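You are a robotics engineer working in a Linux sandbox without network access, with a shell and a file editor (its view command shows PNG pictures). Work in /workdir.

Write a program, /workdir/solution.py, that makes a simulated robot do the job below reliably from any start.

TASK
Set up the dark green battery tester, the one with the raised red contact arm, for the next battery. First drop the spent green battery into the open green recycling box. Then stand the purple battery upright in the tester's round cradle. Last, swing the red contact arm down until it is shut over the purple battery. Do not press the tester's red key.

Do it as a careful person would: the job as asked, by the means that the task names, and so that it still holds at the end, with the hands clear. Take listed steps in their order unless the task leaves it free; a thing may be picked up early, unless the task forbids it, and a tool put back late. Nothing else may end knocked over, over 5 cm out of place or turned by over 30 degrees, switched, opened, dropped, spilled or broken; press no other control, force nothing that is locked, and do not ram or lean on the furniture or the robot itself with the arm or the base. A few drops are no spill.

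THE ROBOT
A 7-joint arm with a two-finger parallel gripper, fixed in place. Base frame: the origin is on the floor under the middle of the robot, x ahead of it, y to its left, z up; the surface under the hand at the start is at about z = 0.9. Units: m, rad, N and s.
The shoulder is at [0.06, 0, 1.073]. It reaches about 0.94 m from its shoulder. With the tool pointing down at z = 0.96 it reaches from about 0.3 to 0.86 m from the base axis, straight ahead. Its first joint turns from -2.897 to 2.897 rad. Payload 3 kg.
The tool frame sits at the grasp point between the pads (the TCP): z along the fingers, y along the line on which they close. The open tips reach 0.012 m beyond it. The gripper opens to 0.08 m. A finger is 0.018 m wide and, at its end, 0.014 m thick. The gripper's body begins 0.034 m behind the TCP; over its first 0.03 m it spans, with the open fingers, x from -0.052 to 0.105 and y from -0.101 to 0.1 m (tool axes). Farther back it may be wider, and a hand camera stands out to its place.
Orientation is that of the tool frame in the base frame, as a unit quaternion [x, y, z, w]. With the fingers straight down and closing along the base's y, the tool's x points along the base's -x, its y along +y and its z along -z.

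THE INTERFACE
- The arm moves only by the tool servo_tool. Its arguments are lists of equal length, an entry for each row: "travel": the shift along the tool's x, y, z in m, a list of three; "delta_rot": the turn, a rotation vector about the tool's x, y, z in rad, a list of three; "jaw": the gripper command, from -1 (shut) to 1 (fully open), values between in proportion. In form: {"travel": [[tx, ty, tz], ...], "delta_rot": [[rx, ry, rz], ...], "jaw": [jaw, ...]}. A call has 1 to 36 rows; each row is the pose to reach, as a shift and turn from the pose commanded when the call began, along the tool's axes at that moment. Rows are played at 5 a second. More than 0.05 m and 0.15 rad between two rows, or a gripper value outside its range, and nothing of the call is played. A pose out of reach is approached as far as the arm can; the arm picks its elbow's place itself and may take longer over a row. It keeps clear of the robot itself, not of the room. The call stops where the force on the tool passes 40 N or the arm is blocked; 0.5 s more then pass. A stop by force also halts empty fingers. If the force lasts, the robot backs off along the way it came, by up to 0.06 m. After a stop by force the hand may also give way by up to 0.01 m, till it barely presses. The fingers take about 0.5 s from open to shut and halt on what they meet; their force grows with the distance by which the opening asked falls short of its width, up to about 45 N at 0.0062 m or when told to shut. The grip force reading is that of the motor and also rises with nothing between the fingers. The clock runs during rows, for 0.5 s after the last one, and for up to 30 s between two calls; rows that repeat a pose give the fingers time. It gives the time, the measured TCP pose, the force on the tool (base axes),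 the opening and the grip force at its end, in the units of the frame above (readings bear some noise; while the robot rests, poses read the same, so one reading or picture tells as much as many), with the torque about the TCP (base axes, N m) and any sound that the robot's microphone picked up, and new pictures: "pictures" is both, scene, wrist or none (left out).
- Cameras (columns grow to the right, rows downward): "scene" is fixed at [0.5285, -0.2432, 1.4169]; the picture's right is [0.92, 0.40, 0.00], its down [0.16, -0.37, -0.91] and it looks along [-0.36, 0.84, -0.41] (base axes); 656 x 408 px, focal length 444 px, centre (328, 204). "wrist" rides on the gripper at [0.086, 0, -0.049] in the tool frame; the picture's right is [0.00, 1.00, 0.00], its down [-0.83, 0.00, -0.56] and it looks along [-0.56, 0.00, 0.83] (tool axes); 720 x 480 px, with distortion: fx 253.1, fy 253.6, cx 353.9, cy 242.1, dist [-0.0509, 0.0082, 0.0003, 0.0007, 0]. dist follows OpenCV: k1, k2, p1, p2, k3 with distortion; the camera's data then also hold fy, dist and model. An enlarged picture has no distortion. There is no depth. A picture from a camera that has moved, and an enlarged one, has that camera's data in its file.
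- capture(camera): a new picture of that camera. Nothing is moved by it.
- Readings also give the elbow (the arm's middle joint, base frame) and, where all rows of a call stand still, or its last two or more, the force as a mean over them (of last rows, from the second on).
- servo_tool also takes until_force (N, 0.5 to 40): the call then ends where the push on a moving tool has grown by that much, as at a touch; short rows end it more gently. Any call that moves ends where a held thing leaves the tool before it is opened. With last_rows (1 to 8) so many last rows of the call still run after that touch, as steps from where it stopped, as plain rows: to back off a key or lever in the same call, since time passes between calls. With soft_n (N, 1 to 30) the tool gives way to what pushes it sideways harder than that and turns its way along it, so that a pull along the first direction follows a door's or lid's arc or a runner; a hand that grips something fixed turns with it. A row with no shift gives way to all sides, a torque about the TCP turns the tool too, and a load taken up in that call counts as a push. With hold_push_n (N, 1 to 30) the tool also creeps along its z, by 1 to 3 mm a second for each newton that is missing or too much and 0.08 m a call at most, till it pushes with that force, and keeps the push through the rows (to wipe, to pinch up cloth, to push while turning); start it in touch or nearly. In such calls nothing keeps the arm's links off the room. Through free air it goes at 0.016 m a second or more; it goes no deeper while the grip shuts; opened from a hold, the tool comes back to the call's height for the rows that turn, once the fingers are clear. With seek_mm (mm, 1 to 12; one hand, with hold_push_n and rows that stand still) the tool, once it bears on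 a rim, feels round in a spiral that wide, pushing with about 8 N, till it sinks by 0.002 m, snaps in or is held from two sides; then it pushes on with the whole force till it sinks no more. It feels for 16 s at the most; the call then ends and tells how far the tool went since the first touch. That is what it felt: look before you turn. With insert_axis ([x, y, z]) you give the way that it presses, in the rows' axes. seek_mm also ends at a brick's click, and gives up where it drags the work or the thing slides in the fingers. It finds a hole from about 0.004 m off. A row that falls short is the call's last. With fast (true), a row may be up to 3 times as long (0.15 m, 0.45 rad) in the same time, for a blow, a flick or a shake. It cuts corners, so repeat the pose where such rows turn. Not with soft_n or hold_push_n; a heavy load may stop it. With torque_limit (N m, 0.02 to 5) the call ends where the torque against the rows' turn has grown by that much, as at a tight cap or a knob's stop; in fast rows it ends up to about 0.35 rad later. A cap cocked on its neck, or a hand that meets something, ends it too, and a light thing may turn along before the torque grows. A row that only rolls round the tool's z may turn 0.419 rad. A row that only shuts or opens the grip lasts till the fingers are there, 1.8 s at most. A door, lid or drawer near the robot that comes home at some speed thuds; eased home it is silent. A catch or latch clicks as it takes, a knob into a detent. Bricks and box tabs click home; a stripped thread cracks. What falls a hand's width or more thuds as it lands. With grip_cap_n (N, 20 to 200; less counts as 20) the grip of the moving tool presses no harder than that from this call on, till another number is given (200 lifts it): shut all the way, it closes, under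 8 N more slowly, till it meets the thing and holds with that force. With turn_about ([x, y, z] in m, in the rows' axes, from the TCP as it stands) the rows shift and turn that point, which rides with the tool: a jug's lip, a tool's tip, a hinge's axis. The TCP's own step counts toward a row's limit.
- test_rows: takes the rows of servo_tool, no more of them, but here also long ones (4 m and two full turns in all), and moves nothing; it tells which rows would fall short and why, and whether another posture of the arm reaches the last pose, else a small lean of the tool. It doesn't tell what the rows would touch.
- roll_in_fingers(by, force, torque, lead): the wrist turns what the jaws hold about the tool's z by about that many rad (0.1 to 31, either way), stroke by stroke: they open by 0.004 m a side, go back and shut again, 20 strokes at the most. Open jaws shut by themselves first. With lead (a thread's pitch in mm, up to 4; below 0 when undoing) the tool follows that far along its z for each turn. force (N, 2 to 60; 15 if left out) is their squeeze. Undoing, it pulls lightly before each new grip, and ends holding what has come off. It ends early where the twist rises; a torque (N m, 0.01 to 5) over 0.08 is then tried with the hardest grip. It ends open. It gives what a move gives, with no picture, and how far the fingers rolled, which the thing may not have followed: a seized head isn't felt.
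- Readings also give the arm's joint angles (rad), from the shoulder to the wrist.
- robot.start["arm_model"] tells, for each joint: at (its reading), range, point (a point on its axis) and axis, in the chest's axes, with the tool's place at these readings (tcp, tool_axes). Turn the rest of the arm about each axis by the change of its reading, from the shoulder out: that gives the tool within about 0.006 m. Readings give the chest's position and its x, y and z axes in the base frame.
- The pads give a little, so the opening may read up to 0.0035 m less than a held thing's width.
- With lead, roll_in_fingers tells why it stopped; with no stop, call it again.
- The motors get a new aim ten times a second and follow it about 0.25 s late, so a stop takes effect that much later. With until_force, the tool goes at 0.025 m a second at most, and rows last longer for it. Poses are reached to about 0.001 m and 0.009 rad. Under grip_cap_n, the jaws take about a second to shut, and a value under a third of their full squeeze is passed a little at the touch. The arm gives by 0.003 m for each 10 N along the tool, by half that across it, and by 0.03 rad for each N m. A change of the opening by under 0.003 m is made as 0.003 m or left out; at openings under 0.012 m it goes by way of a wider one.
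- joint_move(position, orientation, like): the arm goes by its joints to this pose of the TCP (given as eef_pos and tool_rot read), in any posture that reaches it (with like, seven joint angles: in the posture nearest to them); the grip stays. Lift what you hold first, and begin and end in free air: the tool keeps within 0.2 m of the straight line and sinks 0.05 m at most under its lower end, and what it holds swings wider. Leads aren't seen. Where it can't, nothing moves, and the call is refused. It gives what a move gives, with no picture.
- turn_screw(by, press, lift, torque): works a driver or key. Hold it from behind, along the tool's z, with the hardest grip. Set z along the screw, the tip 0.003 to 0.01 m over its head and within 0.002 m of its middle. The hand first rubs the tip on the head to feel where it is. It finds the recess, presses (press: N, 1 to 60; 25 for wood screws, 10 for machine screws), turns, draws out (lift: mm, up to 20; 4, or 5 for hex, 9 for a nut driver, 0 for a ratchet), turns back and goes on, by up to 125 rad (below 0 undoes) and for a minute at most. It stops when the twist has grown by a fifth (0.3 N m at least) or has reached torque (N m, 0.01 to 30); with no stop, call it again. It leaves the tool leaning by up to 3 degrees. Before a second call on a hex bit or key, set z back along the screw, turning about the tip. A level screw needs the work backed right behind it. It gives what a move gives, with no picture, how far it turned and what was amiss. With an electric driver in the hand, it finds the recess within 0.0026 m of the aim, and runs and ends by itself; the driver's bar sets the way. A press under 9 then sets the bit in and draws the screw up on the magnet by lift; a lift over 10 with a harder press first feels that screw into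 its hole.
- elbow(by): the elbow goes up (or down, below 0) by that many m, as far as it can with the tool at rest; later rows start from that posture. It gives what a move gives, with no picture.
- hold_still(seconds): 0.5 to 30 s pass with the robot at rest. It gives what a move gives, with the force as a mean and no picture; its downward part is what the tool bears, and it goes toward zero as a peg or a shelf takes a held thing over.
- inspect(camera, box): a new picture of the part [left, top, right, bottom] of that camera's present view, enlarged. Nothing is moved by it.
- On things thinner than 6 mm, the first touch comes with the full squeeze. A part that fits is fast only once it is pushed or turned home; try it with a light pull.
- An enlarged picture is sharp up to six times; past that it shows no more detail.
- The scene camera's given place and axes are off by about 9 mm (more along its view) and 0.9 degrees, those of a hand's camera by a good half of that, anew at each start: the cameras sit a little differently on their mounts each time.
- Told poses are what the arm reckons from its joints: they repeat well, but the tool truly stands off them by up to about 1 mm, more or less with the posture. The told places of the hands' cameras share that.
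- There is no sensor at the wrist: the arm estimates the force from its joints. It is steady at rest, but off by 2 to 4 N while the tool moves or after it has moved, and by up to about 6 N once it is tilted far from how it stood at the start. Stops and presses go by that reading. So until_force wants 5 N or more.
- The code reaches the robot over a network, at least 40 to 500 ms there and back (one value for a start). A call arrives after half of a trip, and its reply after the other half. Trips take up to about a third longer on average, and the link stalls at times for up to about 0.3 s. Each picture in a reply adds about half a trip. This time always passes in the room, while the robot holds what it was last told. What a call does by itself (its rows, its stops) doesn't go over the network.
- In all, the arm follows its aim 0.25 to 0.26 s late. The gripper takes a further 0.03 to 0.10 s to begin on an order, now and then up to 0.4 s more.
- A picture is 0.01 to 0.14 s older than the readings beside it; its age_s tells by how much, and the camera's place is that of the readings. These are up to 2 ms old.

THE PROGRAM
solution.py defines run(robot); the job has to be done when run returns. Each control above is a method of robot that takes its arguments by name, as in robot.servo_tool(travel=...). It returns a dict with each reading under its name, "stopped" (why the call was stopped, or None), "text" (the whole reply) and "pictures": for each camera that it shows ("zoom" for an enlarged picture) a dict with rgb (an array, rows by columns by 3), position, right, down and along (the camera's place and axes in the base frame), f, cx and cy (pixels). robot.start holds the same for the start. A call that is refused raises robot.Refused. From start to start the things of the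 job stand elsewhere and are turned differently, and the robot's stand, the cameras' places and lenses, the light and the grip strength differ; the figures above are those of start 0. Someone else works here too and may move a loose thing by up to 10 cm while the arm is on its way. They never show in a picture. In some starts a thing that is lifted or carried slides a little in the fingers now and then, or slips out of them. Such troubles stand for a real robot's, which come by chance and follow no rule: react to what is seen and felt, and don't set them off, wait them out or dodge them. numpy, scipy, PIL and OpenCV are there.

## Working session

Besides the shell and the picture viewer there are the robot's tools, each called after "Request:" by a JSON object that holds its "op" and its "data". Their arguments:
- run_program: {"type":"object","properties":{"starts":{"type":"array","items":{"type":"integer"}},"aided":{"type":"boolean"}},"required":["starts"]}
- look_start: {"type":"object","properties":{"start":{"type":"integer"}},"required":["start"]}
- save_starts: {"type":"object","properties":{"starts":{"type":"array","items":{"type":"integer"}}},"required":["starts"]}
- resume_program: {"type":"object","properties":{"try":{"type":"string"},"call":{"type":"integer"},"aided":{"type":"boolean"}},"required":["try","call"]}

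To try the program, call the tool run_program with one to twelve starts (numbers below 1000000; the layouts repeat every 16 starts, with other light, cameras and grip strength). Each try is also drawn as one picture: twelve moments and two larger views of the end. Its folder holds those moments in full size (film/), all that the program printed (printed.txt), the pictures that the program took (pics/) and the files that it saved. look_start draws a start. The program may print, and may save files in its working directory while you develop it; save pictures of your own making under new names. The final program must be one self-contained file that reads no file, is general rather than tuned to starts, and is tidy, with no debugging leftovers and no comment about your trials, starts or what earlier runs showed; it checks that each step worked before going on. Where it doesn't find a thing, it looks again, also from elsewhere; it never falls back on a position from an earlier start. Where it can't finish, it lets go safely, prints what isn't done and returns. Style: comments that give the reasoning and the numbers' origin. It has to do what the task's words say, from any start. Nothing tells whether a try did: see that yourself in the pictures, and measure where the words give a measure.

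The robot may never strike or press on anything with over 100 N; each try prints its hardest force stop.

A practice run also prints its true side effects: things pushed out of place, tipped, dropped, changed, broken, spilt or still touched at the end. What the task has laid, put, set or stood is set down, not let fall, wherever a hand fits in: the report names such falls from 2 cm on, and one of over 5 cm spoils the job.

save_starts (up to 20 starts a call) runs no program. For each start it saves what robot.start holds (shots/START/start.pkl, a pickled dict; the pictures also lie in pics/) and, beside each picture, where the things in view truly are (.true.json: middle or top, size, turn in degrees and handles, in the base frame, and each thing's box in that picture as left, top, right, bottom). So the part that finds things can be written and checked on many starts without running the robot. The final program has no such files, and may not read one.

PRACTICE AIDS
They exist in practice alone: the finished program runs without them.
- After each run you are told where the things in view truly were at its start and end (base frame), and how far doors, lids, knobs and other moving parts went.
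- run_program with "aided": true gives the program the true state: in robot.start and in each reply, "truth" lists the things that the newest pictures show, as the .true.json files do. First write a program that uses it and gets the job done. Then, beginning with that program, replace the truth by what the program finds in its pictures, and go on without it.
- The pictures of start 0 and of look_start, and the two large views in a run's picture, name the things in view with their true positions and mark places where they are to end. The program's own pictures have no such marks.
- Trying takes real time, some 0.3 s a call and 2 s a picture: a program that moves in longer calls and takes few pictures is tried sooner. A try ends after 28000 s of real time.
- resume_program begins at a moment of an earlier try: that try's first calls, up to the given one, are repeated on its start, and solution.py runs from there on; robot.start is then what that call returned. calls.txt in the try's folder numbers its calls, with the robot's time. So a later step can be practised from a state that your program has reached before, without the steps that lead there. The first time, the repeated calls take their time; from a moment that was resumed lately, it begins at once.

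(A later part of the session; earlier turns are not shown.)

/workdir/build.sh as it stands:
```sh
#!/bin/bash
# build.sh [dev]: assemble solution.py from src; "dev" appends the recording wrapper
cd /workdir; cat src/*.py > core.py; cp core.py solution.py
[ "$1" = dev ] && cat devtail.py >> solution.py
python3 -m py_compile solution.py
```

```bash
cd /workdir && cat solution.py | head -20 && ./build.sh && cmp solution.py solution_v075.py && echo same && wc solution.py && ls runs | tail -20
```

```text
def run(robot):
    print({k: robot.start.get(k) for k in ("clock", "stopped", "eef_pos", "wrist_force", "width")})
same
 1652 11055 85491 solution.py
071_start7022
071_start7023
072_start7014
073_start6015
074_start7005
074_start7007
074_start7008
075_start8000
075_start8001
075_start8002
075_start8003
075_start8004
075_start8005
075_start8006
075_start8007
075_start8008
075_start8009
075_start8010
075_start8011
076_start8006
```

```bash
cd /workdir && cat endcheck.py && ls runs/075_start8006 && cat runs/075_start8006/calls.txt | cut -c1-220
```

```text
import sys,glob,json,cv2,numpy as np,os
# endcheck.py NNN: for each try, the last wrist picture taken over the box before the purple step, and the last look at the cradle
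run=sys.argv[1]; rows=[]; ims=[]
for d in sorted(glob.glob(f'runs/{run}_start*')):
    ps=sorted(glob.glob(d+'/pics/*_wrist.png'))
    # picture with most box-green near the centre-bottom = look into the box
    best=None
    for p in ps:
        im=cv2.imread(p); h=cv2.cvtColor(im,cv2.COLOR_BGR2HSV)
        m=((h[...,0]>39)&(h[...,0]<61)&(h[...,1]>100)).sum()
        j=json.load(open(p[:-4]+'.json')) if os.path.exists(p[:-4]+'.json') else {}
        best=(best or [])+[(m,p)]
    top=sorted(best)[-2:]
    p=max(t[1] for t in top)
    for q,g in ((p,0.55),(ps[-2],0.75)):
        im=cv2.imread(q); im=(255*(im/255.)**g).astype(np.uint8)
        im=cv2.resize(im[20:420,110:610],(300,240),interpolation=cv2.INTER_AREA)
        cv2.putText(im,d[-4:]+':'+os.path.basename(q)[:3],(3,14),0,.5,(0,255,255)); ims.append(im)
while len(ims)%6: ims.append(ims[0]*0)
cv2.imwrite('v/a.png',np.vstack([np.hstack(ims[k:k+6]) for k in range(0,len(ims),6)]))
calls.txt
film
film.png
pics
printed.txt
solution.py
1 0.9 s servo_tool
2 1.8 s test_rows
3 3.9 s servo_tool
4 4.0 s capture
5 4.3 s test_rows
6 5.1 s servo_tool
7 5.3 s capture
8 6.7 s test_rows
9 8.7 s servo_tool
10 8.8 s capture
11 10.0 s test_rows
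12 13.3 s servo_tool
13 13.4 s capture
14 14.7 s test_rows
15 16.9 s servo_tool
16 17.1 s capture
17 18.5 s test_rows
18 19.8 s servo_tool
19 19.9 s capture
20 20.2 s capture
21 21.2 s test_rows
22 22.2 s servo_tool
23 22.4 s test_rows
24 23.2 s servo_tool
25 23.4 s capture
26 26.4 s servo_tool
27 27.9 s servo_tool
28 29.6 s servo_tool
29 29.8 s test_rows
30 33.4 s test_rows
31 38.0 s servo_tool
32 38.2 s capture
33 41.3 s servo_tool
34 42.3 s servo_tool
35 43.2 s servo_tool
36 43.6 s test_rows
37 44.8 s test_rows
38 45.8 s servo_tool
39 46.0 s capture
40 46.7 s test_rows
41 47.5 s servo_tool
42 49.3 s test_rows
43 53.6 s servo_tool
44 53.7 s capture
45 54.3 s test_rows
46 55.2 s servo_tool
47 55.3 s test_rows
48 56.2 s servo_tool
49 56.3 s capture
50 59.4 s servo_tool
51 60.9 s servo_tool
52 62.2 s servo_tool
53 62.4 s test_rows
54 63.8 s test_rows
55 66.6 s servo_tool
56 67.7 s servo_tool
57 68.9 s servo_tool
58 70.4 s servo_tool
59 70.5 s capture
60 71.1 s test_rows
61 71.9 s servo_tool
62 73.1 s test_rows
63 74.8 s servo_tool
64 74.9 s capture
65 77.9 s servo_tool
66 79.5 s servo_tool
67 80.8 s servo_tool
68 81.8 s servo_tool
69 83.3 s servo_tool
70 83.4 s capture
71 84.0 s test_rows
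72 84.8 s servo_tool
73 86.2 s test_rows
74 87.1 s servo_tool
75 87.2 s capture
76 90.2 s servo_tool
77 91.3 s servo_tool
78 92.5 s servo_tool
79 92.8 s test_rows
80 94.5 s test_rows
81 96.9 s servo_tool
82 98.0 s servo_tool
83 99.3 s servo_tool
84 100.8 s servo_tool
85 100.9 s capture
86 101.5 s test_rows
87 102.4 s servo_tool
88 104.1 s test_rows
89 110.4 s servo_tool
90 110.5 s capture
91 113.6 s servo_tool
92 114.6 s servo_tool
93 115.9 s servo_tool
94 116.2 s test_rows
95 117.5 s elbow
96 119.1 s test_rows
97 126.1 s servo_tool
98 128.2 s servo_tool
99 129.2 s servo_tool
100 130.7 s servo_tool
101 130.8 s capture
102 131.3 s test_rows
103 132.2 s servo_tool
104 133.9 s test_rows
105 140.6 s servo_tool
106 140.7 s capture
107 141.2 s test_rows
108 142.0 s servo_tool
109 143.4 s test_rows
110 144.3 s servo_tool
111 144.4 s capture
112 147.6 s servo_tool
113 149.2 s servo_tool
114 150.5 s servo_tool
115 150.7 s test_rows
116 152.5 s test_rows
117 158.0 s servo_tool
118 159.6 s servo_tool
119 160.6 s servo_tool
120 162.1 s servo_tool
121 162.2 s capture
122 163.7 s test_rows
123 165.1 s servo_tool
124 165.2 s capture
125 166.2 s test_rows
126 167.1 s servo_tool
127 168.9 s test_rows
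128 175.8 s servo_tool
129 176.0 s capture
130 179.0 s servo_tool
131 180.6 s servo_tool
132 181.8 s servo_tool
133 182.0 s test_rows
134 183.5 s elbow
135 184.9 s test_rows
136 187.9 s servo_tool
137 188.1 s capture
138 188.5 s test_rows
139 189.7 s test_rows
140 191.8 s servo_tool
141 191.9 s capture
142 193.5 s servo_tool
143 193.6 s capture
144 196.7 s servo_tool
145 196.8 s capture
146 197.9 s servo_tool
147 199.4 s servo_tool
148 199.5 s capture
149 200.8 s servo_tool
150 201.8 s test_rows
151 204.1 s servo_tool
152 205.9 s servo_tool
153 207.6 s servo_tool
154 208.4 s servo_tool
155 213.1 s servo_tool
156 214.8 s servo_tool
157 216.2 s servo_tool
158 217.1 s servo_tool
159 218.1 s test_rows
160 219.1 s servo_tool
161 219.3 s capture
162 220.4 s test_rows
163 222.0 s servo_tool
```

```bash
cd /workdir && python3 endcheck.py 075 && cat runs/075_start8006/printed.txt && cat picseq.py && python3 picseq.py v/b.png 7 260 075_start8006:8 && ls runs/076_start8006 && cat runs/076_start8006/printed.txt
```

```text
Done.
import sys,glob,cv2,numpy as np,os
# seq.py out cols width dir[:skip] ...
out,cols,w=sys.argv[1],int(sys.argv[2]),int(sys.argv[3]); ims=[]
for a in sys.argv[4:]:
    d,skip=(a.split(':')+['7'])[:2]
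    for q in sorted(glob.glob(f'runs/{d}/pics/*_wrist.png'))[int(skip):]:
        im=cv2.imread(q); im=(255*(im/255.)**.7).astype(np.uint8)
        im=cv2.resize(im,(w,w*2//3),interpolation=cv2.INTER_AREA)
        cv2.putText(im,d[-4:]+':'+os.path.basename(q)[:3],(3,14),0,.5,(0,255,255)); ims.append(im)
    while len(ims)%cols: ims.append(ims[0]*0)
cv2.imwrite(out,np.vstack([np.hstack(ims[k:k+cols]) for k in range(0,len(ims),cols)]))
calls.txt
film
film.png
printed.txt
solution.py
{'clock': 96.9, 'stopped': 'stopped in row 10: the held thing left the tool; the commanded pose is now the measured one', 'eef_pos': [0.1887, 0.342, 0.9705], 'wrist_force': [-0.5, 1.9, -1.1], 'width': 0.0}
```

View /workdir/v/a.png

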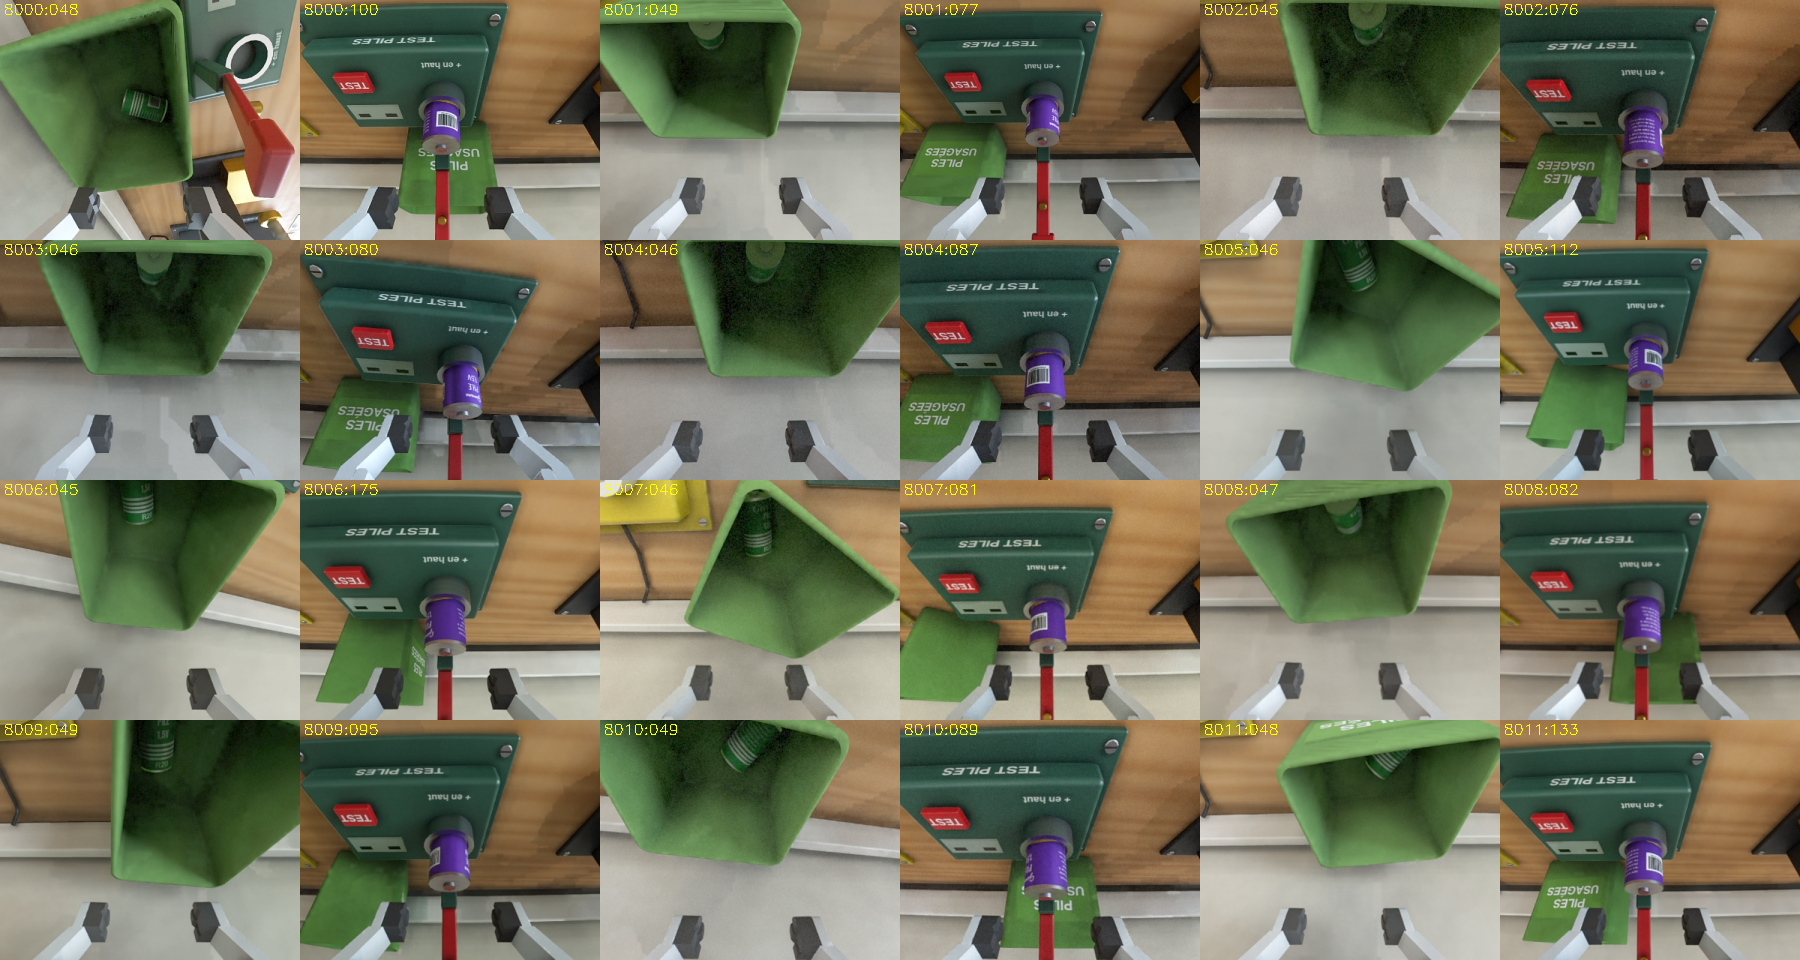

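View /workdir/v/b.png

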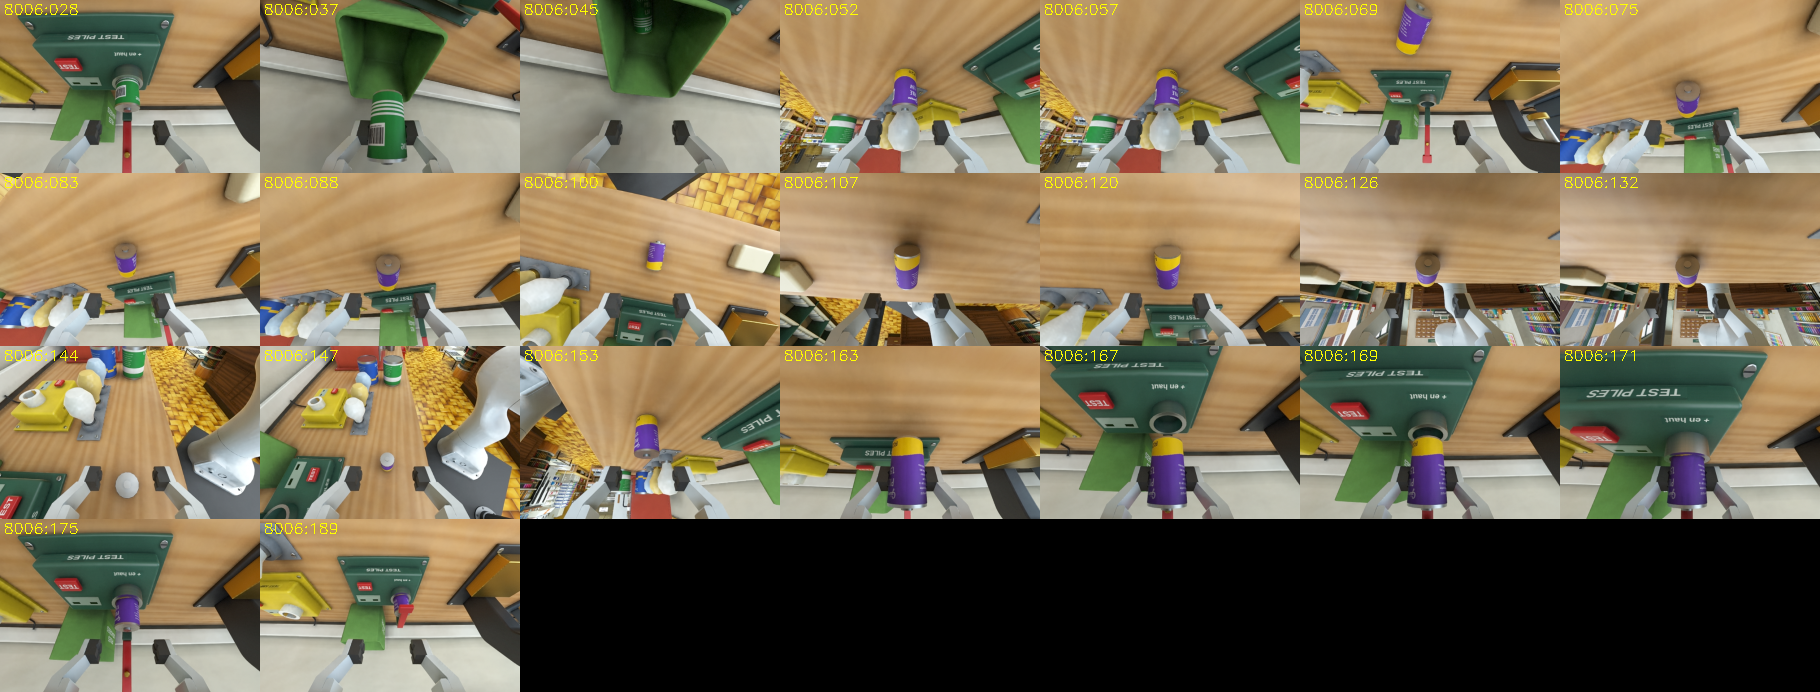

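```bash
cd /workdir && wc -l src/* && cat src/60_job.py
```

```text
   30 src/00_head.py
  175 src/10_camera.py
  117 src/20_tester.py
  290 src/30_things.py
  179 src/40_hand.py
  192 src/50_room.py
  669 src/60_job.py
 1652 total


# ---------------------------------------------------------------- the job

# At this lean the gripper's body stays a centimetre clear of the raised arm at the cradle.
LEAN = 0.4
# A standing battery is taken this far under its top; so far it can slide and still be held.
GRASP_DEPTH = 0.020
# This far over a lying battery's axis, the fingertips stay 7 mm off what it lies on.
LYING_GRASP = 0.003
# 10 mm of play on either side of a battery, and 12 mm on either side of the paddle.
GRASP_OPENING, PADDLE_OPENING = 0.054, 0.048
# From this far back the fingertips are clear of a battery, and the camera sees it whole.
STANDOFF = 0.055
# The least force (N) that counts as a touch: the arm's estimate is off by up to 4 N in motion.
TOUCH = 7
# The arm lies on the battery at up to 3 degrees, and is measured to about as much.
SHUT = np.radians(6)
# A label in full view scores 0.6 to 0.95, a chance patch of its colour up to 0.4.
FAIR_FIT = 0.45
# More strain than this (see Room.strain) is not worth a try.
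MOST_STRAIN = 0.14

# Poses (u, v, z, heading, lean). HOME overlooks the work from the free side of the counter,
# FACING shows cradle and arm, and the survey sees the tester from several sides and heights.
HOME = np.array([-0.15, -0.08, 1.22, 0.0, 0.0])
FACING = np.array([-0.07, -0.03, 1.08, 0.0, 0.35])
SURVEY = [HOME, np.array([-0.05, -0.09, 1.13, 0.7, 0.0]), np.array([-0.05, 0.0, 1.13, -0.7, 0.0]), FACING,
          backed(np.array([0.0, 0.0, DECK + LENGTH - GRASP_DEPTH, 0.0, LEAN]), STANDOFF)]
# Together these show the counter before, beside and behind the tester.
LOOKOUTS = np.array([[-0.18, 0.00, 1.12, -0.9, 0.2], [-0.20, -0.33, 1.12, 1.2, 0.2], [-0.20, -0.15, 1.17, 0.0, 0.0],
                     [-0.18, 0.02, 1.15, 0.7, 0.2], [0.08, -0.24, 1.10, 1.3, 0.0], [0.06, 0.06, 1.12, -0.7, 0.0]])
# The free counter before the tester, where a battery can be set down; the best places come first.
FREE_U, FREE_V = [-0.17, -0.145, -0.20], [-0.08, -0.12, -0.04, -0.18]
# The free strip behind the tester, in which the box can be slid: the u and the range of v of its middle.
STRIP_U, STRIP_V = 0.157, (-0.17, 0.07)
# Raised by this much from a hold on the box's wall, the fingertips are 2 cm over its rim.
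OVER_RIM = 0.036


class Stuck(Exception):
    """A step can't be finished; the message says why."""


def upright_lean(held):
    """The lean of the hand at which the held battery (in the tool frame) stands plus pole up."""
    return np.arctan2(-held.axis[0], -held.axis[2])


def crosswise(held):
    """Whether the battery is held by its ends or rims rather than along the pads."""
    return held.axis[1] != 0


def standing_up_grasp(battery, lean=0.45, skew=0.0):
    """Taken near its plus pole with the hand leaning over that pole, a lying battery stands up when
    the hand leans back by a quarter turn less that lean; the gripper's body then clears the counter."""
    return np.r_[battery.middle + 0.016 * battery.axis + LYING_GRASP * UP, battery.heading + np.pi + skew, lean]


def grasps(kind, battery):
    """Groups of grasp poses, the best first, with their penalties (in m of clearance) and opening."""
    leans = [0, 0.25, -0.25, 0.5, -0.5, 0.75, -0.75, -1.0]
    if abs(battery.axis[2]) > 0.5:
        # The purple one, if upside down, has to be laid flat first; that takes a grasp from the side.
        best = -1.0 if kind == "purple" and battery.axis[2] < 0 else LEAN
        options = grid(HEADINGS, [LEAN, 0.33, *leans], [GRASP_DEPTH, 0.013])
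        # If it leans, the pads should close across that lean.
        up = battery.axis * np.sign(battery.axis[2])
        askew = np.abs(up[1] * np.cos(options[:, 0]) - up[0] * np.sin(options[:, 0]))
        yield ([np.r_[battery.middle + (LENGTH / 2 - depth) * up, heading, lean] for heading, lean, depth in options],
               np.abs(options - [0, best, GRASP_DEPTH]) @ [0.002, 0.05, 0.7] + 0.1 * askew, GRASP_OPENING)
        return
    # The closing pads turn a battery that lies a little askew, which helps in tight places.
    skews, middle = [0, 0.3, -0.3], battery.middle + LYING_GRASP * UP
    options = grid([0, np.pi], skews, leans, [0, 0.016, -0.016])
    poses = [np.r_[middle + shift * battery.axis, battery.heading + turn + skew, lean]
             for turn, skew, lean, shift in options]
    penalties = np.abs(options) @ [0.0003, 0.01, 0.008, 0.2]
    if kind == "purple":
        options = grid([0.45, 0.55, 0.7, 0.35, 0.28], skews)
        poses += [standing_up_grasp(battery, lean, skew) for lean, skew in options]
        penalties = np.r_[penalties + 0.03, np.abs(options - [0.45, 0]) @ [0.03, 0.01]]
    yield poses, penalties, GRASP_OPENING
    # One that lies close to something is taken by its ends, by the fingertips alone, or across its rims.
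    options = grid(HEADINGS, [*leans, LEAN, -LEAN], [0, 0.005])
    yield ([np.r_[middle + rise * UP, battery.heading + turn, lean] for turn, lean, rise in options],
           0.012 * np.abs(np.sin(2 * options[:, 0])) + np.abs(options) @ [0, 0.008, 1.0], FULLY_OPEN)


class Job:
    def __init__(self, robot):
        self.robot, self.hand = robot, Hand(robot)
        self.room = Room(self.hand)
        # The battery in the fingers: its colour, and how it lies in the tool frame.
        self.kind, self.held = None, None
        # How many moves were blocked, and how many grasps in a row came to nothing.
        self.bumps, self.missed = 0, 0
        # The box's v before it was slid aside, if it was.
        self.box_stood = None

    # ---- getting about

    def travel(self, goal):
        """Go to a pose by a clear way; returns False if there is none or the load is lost."""
        hand = self.hand
        if hand.swivelled:
            hand.raise_elbow()
        start, width = hand.pose, hand.state["width"]
        ways = self.room.routes(start, hand.unwound(goal), width, self.held)
        way = next((way for way in ways[:12] if hand.reaches(*way)), None)
        if way is None:
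            return False
        # A stop takes 0.25 s to work, so the steps are split up where something is near.
        poses = path([start, *way], STEP, TURN)
        gaps = self.room.clearance(poses, width, self.held)
        parts = 1 + (gaps < 0.5 * BERTH) + (gaps < 0.25 * BERTH).astype(int)
        arrived = hand.move(*np.vstack([np.linspace(a, b, n + 1)[1:]
                                        for a, b, n in zip([start, *poses], poses, parts)]))
        if self.held and not self.holding():
            return False
        self.bumps += not arrived
        if not arrived and self.bumps > 2:
            raise Stuck("something is in the arm's way")
        return arrived

    def best_pose(self, poses, penalties, opening=GRASP_OPENING, approach=lambda pose: pose, load=None, ignored=None):
        """The clearest of the poses that can be reached from their approach poses, or None."""
        hand, room = self.hand, self.room
        poses = np.array([hand.unwound(pose) for pose in poses])
        before = np.array([approach(pose) for pose in poses])
        gaps = np.minimum(room.clearance(before, opening, load, ignored), room.clearance(poses, opening, None, ignored))
        strains = np.maximum(room.strain(before), room.strain(poses))
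        # Past half the berth, more clearance is worth nothing.
        costs = penalties + 0.5 * strains - np.minimum(gaps, BERTH / 2)
        order = [k for k in np.argsort(costs) if gaps[k] > 0.001 and strains[k] < MOST_STRAIN]
        return next((poses[k] for k in order[:30] if hand.reaches(before[k], poses[k])), None)

    def look(self):
        """A new picture from the hand. The box may be moved at any time, so it is looked for in each."""
        view = self.hand.look()
        if view.place[2] > RIM + 0.03:
            box, score = spot_box(view)
            if score > 0.6:
                self.room.box = box
        return view

    # ---- finding the tester

    def glimpse_tester(self):
        """The tester's rough pose from the pictures at hand, else with the hand turned to either side."""
        hand, start = self.hand, self.hand.pose
        pictures = {camera: Picture(data) for camera, data in self.robot.start["pictures"].items()}
        for turn in (0.0, 0.8, 1.6, -0.8):
            if turn:
                hand.move(start + [0, 0, 0, turn, 0], until_force=TOUCH)
                pictures = {camera: hand.picture(camera) for camera in pictures}
            wrist, scene = (spot_tester(View(pictures[camera])) for camera in ("wrist", "scene"))
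            # The scene camera is farther off and less well placed, so it has to fit clearly better.
            frame, score = scene if scene[1] > max(wrist[1] + 0.1 * (wrist[1] > 0.7), 0.7) else wrist
            if score > 0.7:
                return frame
        raise Stuck("the tester is not to be seen")

    def edge_away(self):
        """The hand may begin right beside the press lever: first shift it to where it is freer."""
        start = self.hand.pose
        shifts = 0.06 * unit(grid([0, -1, 1], [0, -1, 1], [0], [0], [0]))
        gaps = [self.room.clearance(start + part * shifts, FULLY_OPEN) for part in (0.25, 0.5, 0.75, 1.0)]
        self.hand.move(start + shifts[np.argmax(np.minimum(gaps, BERTH).sum(0))], step=0.01)

    def find_tester(self):
        hand = self.hand
        if hand.hooked and not all(hand.take_posture(angles) for angles in ROUND_THE_MAST):
            raise Stuck("the arm is caught behind the mast of its stand")
        hand.frame = self.glimpse_tester()
        self.edge_away()
        if not any(self.travel(pose) for pose in [HOME, *LOOKOUTS]):
            raise Stuck("the arm finds no clear way to the tester")
        frame, score = spot_tester(View(hand.picture()))
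        if score > 0.8:
            hand.frame = frame
        # The cradle leaves a battery 1.5 mm of play, and the camera's told place is off by 5 mm.
        # Views of the tester's panel from several sides settle both that and the tester's pose.
        traces, error, best = [], np.inf, 0.3
        for count, pose in enumerate(2 * SURVEY, 1):
            if self.travel(pose):
                if hand.swivelled and pose is SURVEY[1]:
                    hand.square_shoulder()
                view = self.look()
                trace = trace_panel(view.picture, hand.frame, hand.mount)
                if trace:
                    traces.append(trace)
                    hand.frame, hand.mount, error = calibrate(traces, hand.frame)
                purple, score = spot_battery(view, "purple", self.room.in_sight)
                if score > best:
                    self.room.batteries["purple"], best = purple, score
            if count >= len(SURVEY) and len(traces) >= 3 and error < 0.5:
                return
        raise Stuck("the tester could not be measured")

    # ---- moving the box, should a battery have fallen beside it

    def plan_slide(self, v, least_gap=0.002):
        """The hand's poses to slide the box along the strip to v, held by the top of a wall; or None."""
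        room, box = self.room, self.room.box
        shift = np.r_[STRIP_U - box[0], v - box[1], 0, 0, 0]
        # The fingertips go 16 mm under the rim; at these leans the camera stays as far over it.
        options = grid(range(4), [0, 0.03, -0.03], [-1, 1], [0, 0.15, -0.15, 0.3, -0.3])
        poses = np.array([np.r_[spin(box[2] + wall * np.pi / 2) @ [BOX_HALF[int(wall) % 2], along, RIM - 0.004]
                                + [*box[:2], 0], box[2] + (wall + side) * np.pi / 2, lean]
                          for wall, along, side, lean in options])
        room.box = None
        gaps = np.min([room.clearance(raised(poses + part * shift, rise), GRASP_OPENING)
                       for part, rise in grid(np.linspace(0, 1, 9), [0, OVER_RIM])], 0)
        penalties = np.abs(options) @ [0, 0.1, 0, 0.01] - np.minimum(gaps, BERTH)
        free = gaps > least_gap
        pose = self.best_pose(poses[free], penalties[free], approach=lambda pose: pose + shift) if free.any() else None
        room.box = box
        # First into the strip's middle, which takes it off the tester's foot plate and the battery.
        return None if pose is None else [pose, pose + shift * [1, 0, 0, 0, 0], pose + shift]

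    def slide_box(self, v):
        """Returns whether the box is seen at its new place."""
        hand, room = self.hand, self.room
        way = self.plan_slide(v)
        hand.set_jaws(GRASP_OPENING)
        if way is None or not self.travel(raised(way[0], OVER_RIM)):
            return False
        if hand.move(way[0], step=0.01, until_force=TOUCH + 3):
            hand.set_jaws(0.0, grip_cap_n=20)
            hand.move(*way[1:], step=0.01, until_force=2 * TOUCH)
            hand.set_jaws(GRASP_OPENING)
            room.box = room.box + np.r_[hand.pose[:2] - way[0][:2], 0]
        hand.move(raised(hand.pose, OVER_RIM))
        self.travel(HOME)
        self.look()
        return abs(room.box[1] - v) < 0.015

    def make_room(self, kind, battery):
        """Slide the box aside, as far as may be, if that lets the hand get at the battery."""
        room, box = self.room, self.room.box
        for v in sorted(np.linspace(*STRIP_V, 7), key=lambda v: -abs(v - battery.middle[1])):
            room.box = np.r_[STRIP_U, v, box[2]]
            sweeps = any(in_box(battery.middle, between, 0.005) for between in np.linspace(box, room.box, 10))
            helps = not sweeps and self.plan_grasp(kind, battery)[0] is not None
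            room.box = box
            # The box is seen to about 6 mm; with that to spare there is also a way back.
            if helps and self.plan_slide(v, least_gap=0.008):
                if self.box_stood is None:
                    self.box_stood = box[1]
                self.slide_box(v)
                return

    # ---- finding, taking and setting down a battery

    def sight(self, kind, view=None):
        """The battery of that colour as a picture shows it, or None."""
        view = view or self.look()
        battery, score = spot_battery(view, kind, self.room.in_sight)
        # From some sides one on the cradle's rim passes for seated, but it fits far better as it stands.
        if seated_score(view, kind) > max(FAIR_FIT, score - 0.15):
            battery = SEATED
        elif score < FAIR_FIT:
            return None
        self.room.batteries[kind] = battery
        return battery

    def find(self, kind):
        """Look for a battery from here, from farther back, from the lookouts and with the scene camera."""
        battery = self.sight(kind)
        for pose in [backed(raised(self.hand.pose, 0.04), 0.06), *LOOKOUTS, HOME]:
            if battery is None and self.travel(pose):
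                battery = self.sight(kind)
        return battery or self.sight(kind, View(self.hand.picture("scene"), self.hand.frame))
< truncated lines 284-373 >
....r_[0, 0, 0, heading, lean]) @ self.held.middle, heading, lean]

    def upright_at(self, u, v, foot, heading):
        return self.over(np.r_[u, v, foot + LENGTH / 2], heading, upright_lean(self.held))

    def release(self):
        """Open, and draw the fingers off: back or up, whichever is freer."""
        pose, opening = self.hand.pose, FULLY_OPEN if self.hand.state["width"] > 0.04 else GRASP_OPENING
        if self.holding():
            axes = tool_axes(pose)
            self.room.batteries[self.kind] = Battery(pose[:3] + axes @ self.held.middle, axes @ self.held.axis)
        self.held = None
        self.hand.set_jaws(opening)
        ways = np.array([backed(pose, STANDOFF), raised(pose, STANDOFF)])
        gaps = np.minimum(self.room.clearance(ways, opening, ignored=self.kind), BERTH)
        self.hand.move(ways[np.argmax(gaps)], step=0.015)

    def rests(self):
        """Groups of poses that rest the held battery on the free counter, with their penalties."""
        room, axis, lean = self.room, self.held.axis, upright_lean(self.held)
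        options = grid(FREE_U, FREE_V, HEADINGS[::2])
        penalties = np.abs(options - [FREE_U[0], FREE_V[0], 0]) @ [0.03, 0.03, 0.003]
        if not crosswise(self.held) and abs(lean) < 1.35:
            yield [self.upright_at(u, v, COUNTER, heading) for u, v, heading in options], penalties
        # Where the grasp doesn't allow that, lay it so that it can be taken for standing up.
        level = 0.0 if abs(axis[1]) > 0.95 else lean - np.sign(lean) * np.pi / 2
        poses = [self.over(np.r_[u, v, COUNTER + RADIUS], heading, level) for u, v, heading in options]
        next_grasps = np.array([standing_up_grasp(Battery([u, v, COUNTER + RADIUS], tool_axes(pose) @ axis))
                                for (u, v, _), pose in zip(options, poses)])
        pinched = room.clearance(next_grasps, GRASP_OPENING) < 0.005
        yield poses, penalties + room.strain(next_grasps) + 0.05 * pinched
        # Taken from above by its foot, it can only be stood on its head, where there is room to take it anew.
        if not crosswise(self.held):
            yield [self.over(np.r_[u, v, COUNTER + LENGTH / 2], heading, wrapped(lean + np.pi))
                   for u, v, heading in options], penalties

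    def put_down(self):
        """Lower the held battery onto the counter until it touches."""
        for poses, penalties in self.rests():
            rest = self.best_pose(poses, penalties, approach=lambda pose: raised(pose, GRASP_DEPTH), load=self.held)
            if rest is not None and self.travel(raised(rest, GRASP_DEPTH)):
                self.hand.move(raised(rest, -0.007), step=0.004, until_force=TOUCH)
                return
            if not self.holding():
                return
        # With no way to a free place, whatever lies under it has to do.
        pose = self.hand.pose
        self.hand.move(raised(pose, COUNTER + 0.01 - pose[2]), until_force=TOUCH)

    def let_go(self):
        """End with the hand empty, open and a little way back, whatever it was doing."""
        if self.hand.opening > 0:
            return
        if self.holding():
            self.put_down()
        if self.hand.state["width"] < 0.02:
            # The battery has slipped out and may lie right beside the fingers.
            self.hand.move(raised(self.hand.pose, 0.02), step=0.01)
        self.release()

    # ---- step 1: the green battery into the box

    def hover_over_box(self):
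        """Bring the held battery over the box's middle; returns whether it is there."""
        room = self.room
        for _ in range(5):
            box = room.box
            # A small lean lets the hand come lowest and the camera look in afterwards.
            options = grid(HEADINGS[6:19], [0.25, 0.4, 0.5], [0, -0.012])
            poses = [self.over(np.r_[box[0] + shift, box[1], RIM + LENGTH / 2 + 0.015], heading, lean)
                     for heading, lean, shift in options]
            hover = self.best_pose(poses, np.abs(options - [0, 0.25, 0]) @ [0.002, 0.01, 0.1], load=self.held)
            if hover is None or not self.travel(hover):
                return False
            # The opening leaves 35 mm of play; the second look shows whether the box stands still.
            for _ in range(4):
                before = room.box
                self.look()
                if np.linalg.norm(room.box[:2] - before[:2]) < 0.005:
                    break
            if np.linalg.norm(room.box[:2] - box[:2]) < 0.016:
                return True
        return False

    def drop_into_box(self):
        """Returns whether the battery was let go over the box's opening."""
        hand = self.hand
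        # Plan as if it hung as low in the fingers as it can.
        self.held = Battery(self.held.middle - GRASP_DEPTH * UP @ tool_axes(hand.pose), self.held.axis)
        if not self.hover_over_box():
            return False
        # The shorter the fall the better: go down till the hand is 1 cm from the rim.
        hover = hand.pose
        lower = np.array([raised(hover, -drop) for drop in np.arange(0, 0.08, 0.005)])
        free = np.sum(np.cumprod(self.room.clearance(lower[1:], GRASP_OPENING) > 0.010))
        if not (hand.move(lower[free], step=0.01, until_force=TOUCH + 3) and self.holding()):
            return False
        self.held = None
        hand.set_jaws(min(hand.state["width"] + 0.02, FULLY_OPEN))
        hand.move(raised(hand.pose, 0.01))
        return True

    def box_has_battery(self):
        """Look down into the box, each time from the pose that shows most of what is yet unseen."""
        box, now = self.room.box, self.hand.pose
        poses = grid(box[0] + np.array([0.02, 0, -0.02]), box[1] + np.array([0, -0.03, 0.03]), [1.075, 1.10],
                     now[3] + np.arange(-1.6, 1.7, 0.4), [0.0, 0.1, 0.2, 0.3])
        spots = box_spots(box, 0.01).reshape(-1, 3)

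        def shown(pose):
            axes = tool_axes(pose)
            eye = pose[:3] + axes @ LENS
            # The picture reaches 42 degrees from its centre.
            return through_opening(eye, box, spots) & (unit(spots - eye) @ axes @ LENS_AXIS > np.cos(np.radians(42)))

        for _ in range(3):
            gains = np.array([shown(pose).sum() for pose in poses])
            pose = self.best_pose(poses, 0.003 * np.abs(poses[:, 3] - now[3]) - 0.0003 * gains)
            if pose is not None:
                self.travel(pose)
            # A battery shows 1 cm2 or more, by how it lies; the grain in a dark box up to 0.2 cm2.
            if box_contents(self.look(), self.room.box) > 0.5e-4:
                return True
            spots = spots[~shown(self.hand.pose)]
        return False

    def discard_green(self):
        for pose in LOOKOUTS:
            if self.room.box is None and self.travel(pose):
                self.look()
        if self.room.box is None:
            raise Stuck("the recycling box is not to be seen")
        dropped = False
        for _ in range(16):
            battery = self.find("green")
            if battery is None:
                # Let go over the opening and nowhere outside: it is in a corner of the box.
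                if dropped or self.box_has_battery():
                    return
                raise Stuck("the green battery is not to be seen")
            if in_box(battery.middle, self.room.box):
                return
            dropped = self.pick("green", battery) and self.drop_into_box()
            if not dropped:
                self.let_go()
            elif self.box_has_battery():
                return
        raise Stuck("the green battery could not be brought to the box")

    # ---- step 2: the purple battery into the cradle

    def gauge_held(self):
        """Measure how the purple battery sits in the fingers now, as it may have slid."""
        view, pose = self.look(), self.hand.pose
        axes = tool_axes(pose)

        def slid(moves):
            # Between the pads it can shift along the tool's x and z and turn about its y.
            turns = Rotation.from_rotvec(np.outer(moves[:, 2], [0, 1, 0]))
            middles = turns.apply(self.held.middle) + moves[:, [0]] * [1, 0, 0] + moves[:, [1]] * [0, 0, 1]
            return pose[:3] + middles @ axes.T, turns.apply(self.held.axis) @ axes.T

        judge = label_judge(view, "purple", pose[:3] + axes @ self.held.middle, 0.06)

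        def score(moves):
            return judge(*slid(moves))

        moves = grid(np.arange(-0.025, 0.026, 0.005), np.arange(-0.015, 0.031, 0.005), np.arange(-0.6, 0.61, 0.15))
        move, _ = climb(score, moves[np.argmax(score(moves))], [0.002, 0.002, 0.05], 3)
        battery, fit = refine_purple(view, Battery(*(x[0] for x in slid(move[None]))), 0.003, 0.003, 0.05)
        if fit > 0.6:
            # Across the pads it is centred, which they know better than the camera.
            self.held = Battery((battery.middle - pose[:3]) @ axes * [1, 0, 1], battery.axis @ axes * [1, 0, 1])

    def cradle_heading(self):
        """The heading at which the battery, as it is held, can be lowered into the cradle, or None."""
        if crosswise(self.held) or not 0 < upright_lean(self.held) < 0.7:
            return None
        headings = HEADINGS[8:17]
        pose = self.best_pose([self.upright_at(0, 0, DECK, heading) for heading in headings],
                              0.004 * np.abs(headings), approach=lambda pose: raised(pose, 0.04))
        return None if pose is None else pose[3]

    def lower_into_cradle(self, heading):
        """Returns whether the battery, still held, is seen to stand on the cradle's floor."""
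        hand = self.hand
        hand.move(self.upright_at(0, 0, CRADLE_TOP + 0.008, heading), step=0.008, until_force=TOUCH)
        if not self.holding():
            return False
        self.gauge_held()
        # Aim 5 mm under the cradle's floor, so that the touch ends the move.
        hand.move(*[self.upright_at(0, 0, DECK + rise, heading) for rise in (CRADLE_DEPTH + 0.004, -0.005)],
                  step=0.004, until_force=TOUCH)
        if self.holding() and seated_score(self.look(), "purple") > FAIR_FIT:
            return True
        # The cradle's play is hardly more than the aim's error of 1 mm, so it may bear on the rim.
        if self.holding():
            hand.feel_for_hole()
        return self.holding() and seated_score(self.look(), "purple") > FAIR_FIT

    def seat(self):
        """Stand the held battery in the cradle and let go; returns whether that was done."""
        hand = self.hand
        # It is carried low to just before the tester, and only there lifted over the cradle's rim.
        for u, foot in ((-0.115, DECK - 0.005), (0.0, CRADLE_TOP + GRASP_DEPTH + 0.004)):
            heading = self.cradle_heading()
            if heading is None or not self.travel(self.upright_at(u, 0, foot, heading)):
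                return False
            self.gauge_held()
        for _ in range(3):
            if self.lower_into_cradle(heading):
                self.release()
                return True
            if not (self.holding() and hand.move(raised(hand.pose, 0.025), step=0.01) and self.holding()):
                break
            self.gauge_held()
        return False

    def load_purple(self):
        battery = self.room.batteries.get("purple")
        # Each fall takes up to three more rounds: to lay it right, to stand it up, to seat it.
        for _ in range(40):
            battery = battery or self.find("purple")
            if battery is None:
                raise Stuck("the purple battery is not to be seen")
            if battery is SEATED:
                return
            if not (self.pick("purple", battery) and self.seat()):
                self.let_go()
            battery = None
        raise Stuck("the purple battery could not be seated")

    # ---- step 3: the contact arm

    def swing(self, start):
        """Take the paddle by its sides and lead it along its arc until it bears on the battery."""
        hand = self.hand

        def at(angle):
            # The slight lean keeps the wrist out from under the shelf.
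            return np.r_[arm_point(angle, PADDLE_RADIUS), 0.0, 0.15]

        hand.set_jaws(PADDLE_OPENING)
        if not self.travel(backed(at(start), 0.03)):
            return
        if hand.move(at(start), step=0.01, until_force=TOUCH + 3):
            # A light grip lets the paddle turn between the pads; it needs a second to build up.
            hand.set_jaws(0.0, grip_cap_n=20)
            hand.set_jaws(0.0)
            if hand.grips(2 * PADDLE_HALF[1]):
                arc = [at(angle) for angle in np.arange(start, np.radians(9), -np.radians(5))]
                if hand.move(at(start), *arc[1:]):
                    # Aiming 3 mm past the battery presses it home with some 10 N, as the arm gives.
                    hand.move(*[at(angle) for angle in np.radians([7, 5, 3, 1, -1])], until_force=25)
        hand.set_jaws(PADDLE_OPENING)
        hand.move(backed(hand.pose, 0.035))

    def shut_arm(self):
        angle = RAISED
        for _ in range(3):
            self.swing(angle)
            self.travel(FACING)
            view = self.look()
            angle, score = arm_angle(view)
            if score > 0.4 and angle < SHUT:
                # The paddle hides part of the label.
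                if seated_score(view, "purple") < FAIR_FIT - 0.1:
                    raise Stuck("the purple battery is not under the arm")
                return
            # Near its top stop the paddle is seen end on, and its angle can't be told.
            if score < 0.4 or angle > np.radians(85):
                angle = RAISED
        raise Stuck("the contact arm is not seen shut")

    def tidy_up(self):
        """Leave nothing in the fingers, the box where it stood and the hand clear of the work."""
        self.bumps = 0
        if self.hand.frame.any():
            self.let_go()
            self.travel(HOME)
        if self.box_stood is not None:
            self.look()
            if not any(self.slide_box(self.box_stood) for _ in range(3)):
                raise Stuck("the box could not be slid back")


def run(robot):
    def finished(step):
        try:
            step()
        except (Stuck, robot.Refused) as reason:
            print(f"Stopped: {reason}.")
            return False
        return True

    job = Job(robot)
    steps = [("find the tester", job.find_tester),
             ("drop the green battery into the box", job.discard_green),
             ("stand the purple battery in the cradle", job.load_purple),
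             ("shut the contact arm", job.shut_arm)]
    # The order matters, so no step is begun unless the one before it is done.
    while steps and finished(steps[0][1]):
        steps.pop(0)
    undone = [name for name, _ in steps] + ([] if finished(job.tidy_up) else ["tidy up"])
    print(f"Not done: {'; '.join(undone)}." if undone else "Done.")
```

```bash
cd /workdir && cat > solution.py <<'EOF'
def run(robot):
    print({k: robot.start.get(k) for k in ("clock", "stopped", "eef_pos", "wrist_force", "width")})
EOF
sed -n 280,376p src/60_job.py
```

```text
        axes = tool_axes(np.c_[np.zeros((len(options), 3)), options[:, :2]])
        sights = axes @ LENS_AXIS
        eyes = battery.middle - options[:, 2:] * sights
        poses = np.c_[eyes - axes @ LENS, options[:, :2]]
        # The best views are near, unhindered, and 50 degrees or more from each other.
        penalties = 0.1 * (options[:, 2] + [not self.room.in_sight(eye, battery.middle) for eye in eyes])
        views = []
        for _ in range(5):
            pose = self.best_pose(poses, penalties) if len(views) < 3 else None
            if pose is None:
                break
            penalties += 0.12 * np.maximum(sights @ tool_axes(pose) @ LENS_AXIS - np.cos(np.radians(50)), 0)
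            if self.travel(pose):
                views.append(self.look())
        battery, score = fit_freely(views, kind, battery.middle) if len(views) > 1 else (None, 0.0)
        if score < FAIR_FIT - 0.1:
            return None
        self.room.batteries[kind] = battery
        return battery

    def holding(self):
        diagonal = np.hypot(LENGTH, 2 * RADIUS)
        return self.held is not None and self.hand.grips(2 * RADIUS, diagonal if crosswise(self.held) else None)

    def plan_grasp(self, kind, battery):
        """The best grasp pose and its opening, or None for both."""
        for poses, penalties, opening in grasps(kind, battery):
            # After a miss the order is shuffled a little, so that the same try isn't made again.
            penalties += np.random.default_rng(self.missed).uniform(0, 0.008 * self.missed, len(poses))
            pose = self.best_pose(poses, penalties, opening, lambda pose: backed(pose, STANDOFF), ignored=kind)
            if pose is not None:
                return pose, opening
        return None, None

    def grip(self, kind, battery):
        """Shut the fingers on a battery; returns whether they hold it."""
        hand = self.hand
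        # Single views mislead where it leans on something or shows its end. So after two misses
        # it is measured from several sides, and that stands in for the close look.
        measured = self.missed >= 2 and self.measure(kind, battery)
        battery = measured or battery
        # It may roll or be moved meanwhile, so go on only when a close look finds it where it was.
        for _ in range(8):
            grasp, opening = self.plan_grasp(kind, battery)
            if grasp is None:
                if self.missed >= 2:
                    self.make_room(kind, battery)
                return False
            hand.set_jaws(opening)
            if not self.travel(backed(grasp, STANDOFF)):
                return False
            expected, battery = battery, measured or self.sight(kind)
            if battery is None:
                return False
            if battery.near(expected, 0.003):
                break
        else:
            return False
        grasp[:3] += battery.middle - expected.middle
        hand.move(grasp, step=0.01, until_force=TOUCH + 3)
        # A touch within the last 6 mm still leaves the fingertips past the battery's axis.
        if np.linalg.norm(hand.pose[:3] - grasp[:3]) > 0.006:
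            hand.move(backed(grasp, STANDOFF), step=0.015)
            return False
        hand.set_jaws(0.0, grip_cap_n=200)
        # The pads centre the battery between them. If they read its diameter, it lies along them.
        pose = hand.pose
        axes = tool_axes(pose)
        axis = battery.axis @ axes * [1, opening == FULLY_OPEN and not hand.grips(2 * RADIUS), 1]
        self.kind, self.held = kind, Battery((battery.middle - pose[:3]) @ axes * [1, 0, 1], axis)
        return self.holding()

    def pick(self, kind, battery):
        """Take a battery and lift it; returns whether it is in the fingers."""
        if not self.grip(kind, battery):
            self.missed += 1
            if self.missed > 7:
                raise Stuck(f"the {kind} battery can't be taken from where it is")
            return False
        self.missed = 0
        lift = 0.025 + CRADLE_DEPTH * (self.room.batteries.pop(kind) is SEATED)
        return self.hand.move(raised(self.hand.pose, lift), step=0.01) and self.holding()

    def over(self, point, heading, lean):
        """The pose that brings the held battery's middle to a point."""
        return np.r_[point - tool_axes(np.r_[0, 0, 0, heading, lean]) @ self.held.middle, heading, lean]

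    def upright_at(self, u, v, foot, heading):
        return self.over(np.r_[u, v, foot + LENGTH / 2], heading, upright_lean(self.held))

    def release(self):
        """Open, and draw the fingers off: back or up, whichever is freer."""
        pose, opening = self.hand.pose, FULLY_OPEN if self.hand.state["width"] > 0.04 else GRASP_OPENING
        if self.holding():
            axes = tool_axes(pose)
            self.room.batteries[self.kind] = Battery(pose[:3] + axes @ self.held.middle, axes @ self.held.axis)
        self.held = None
```

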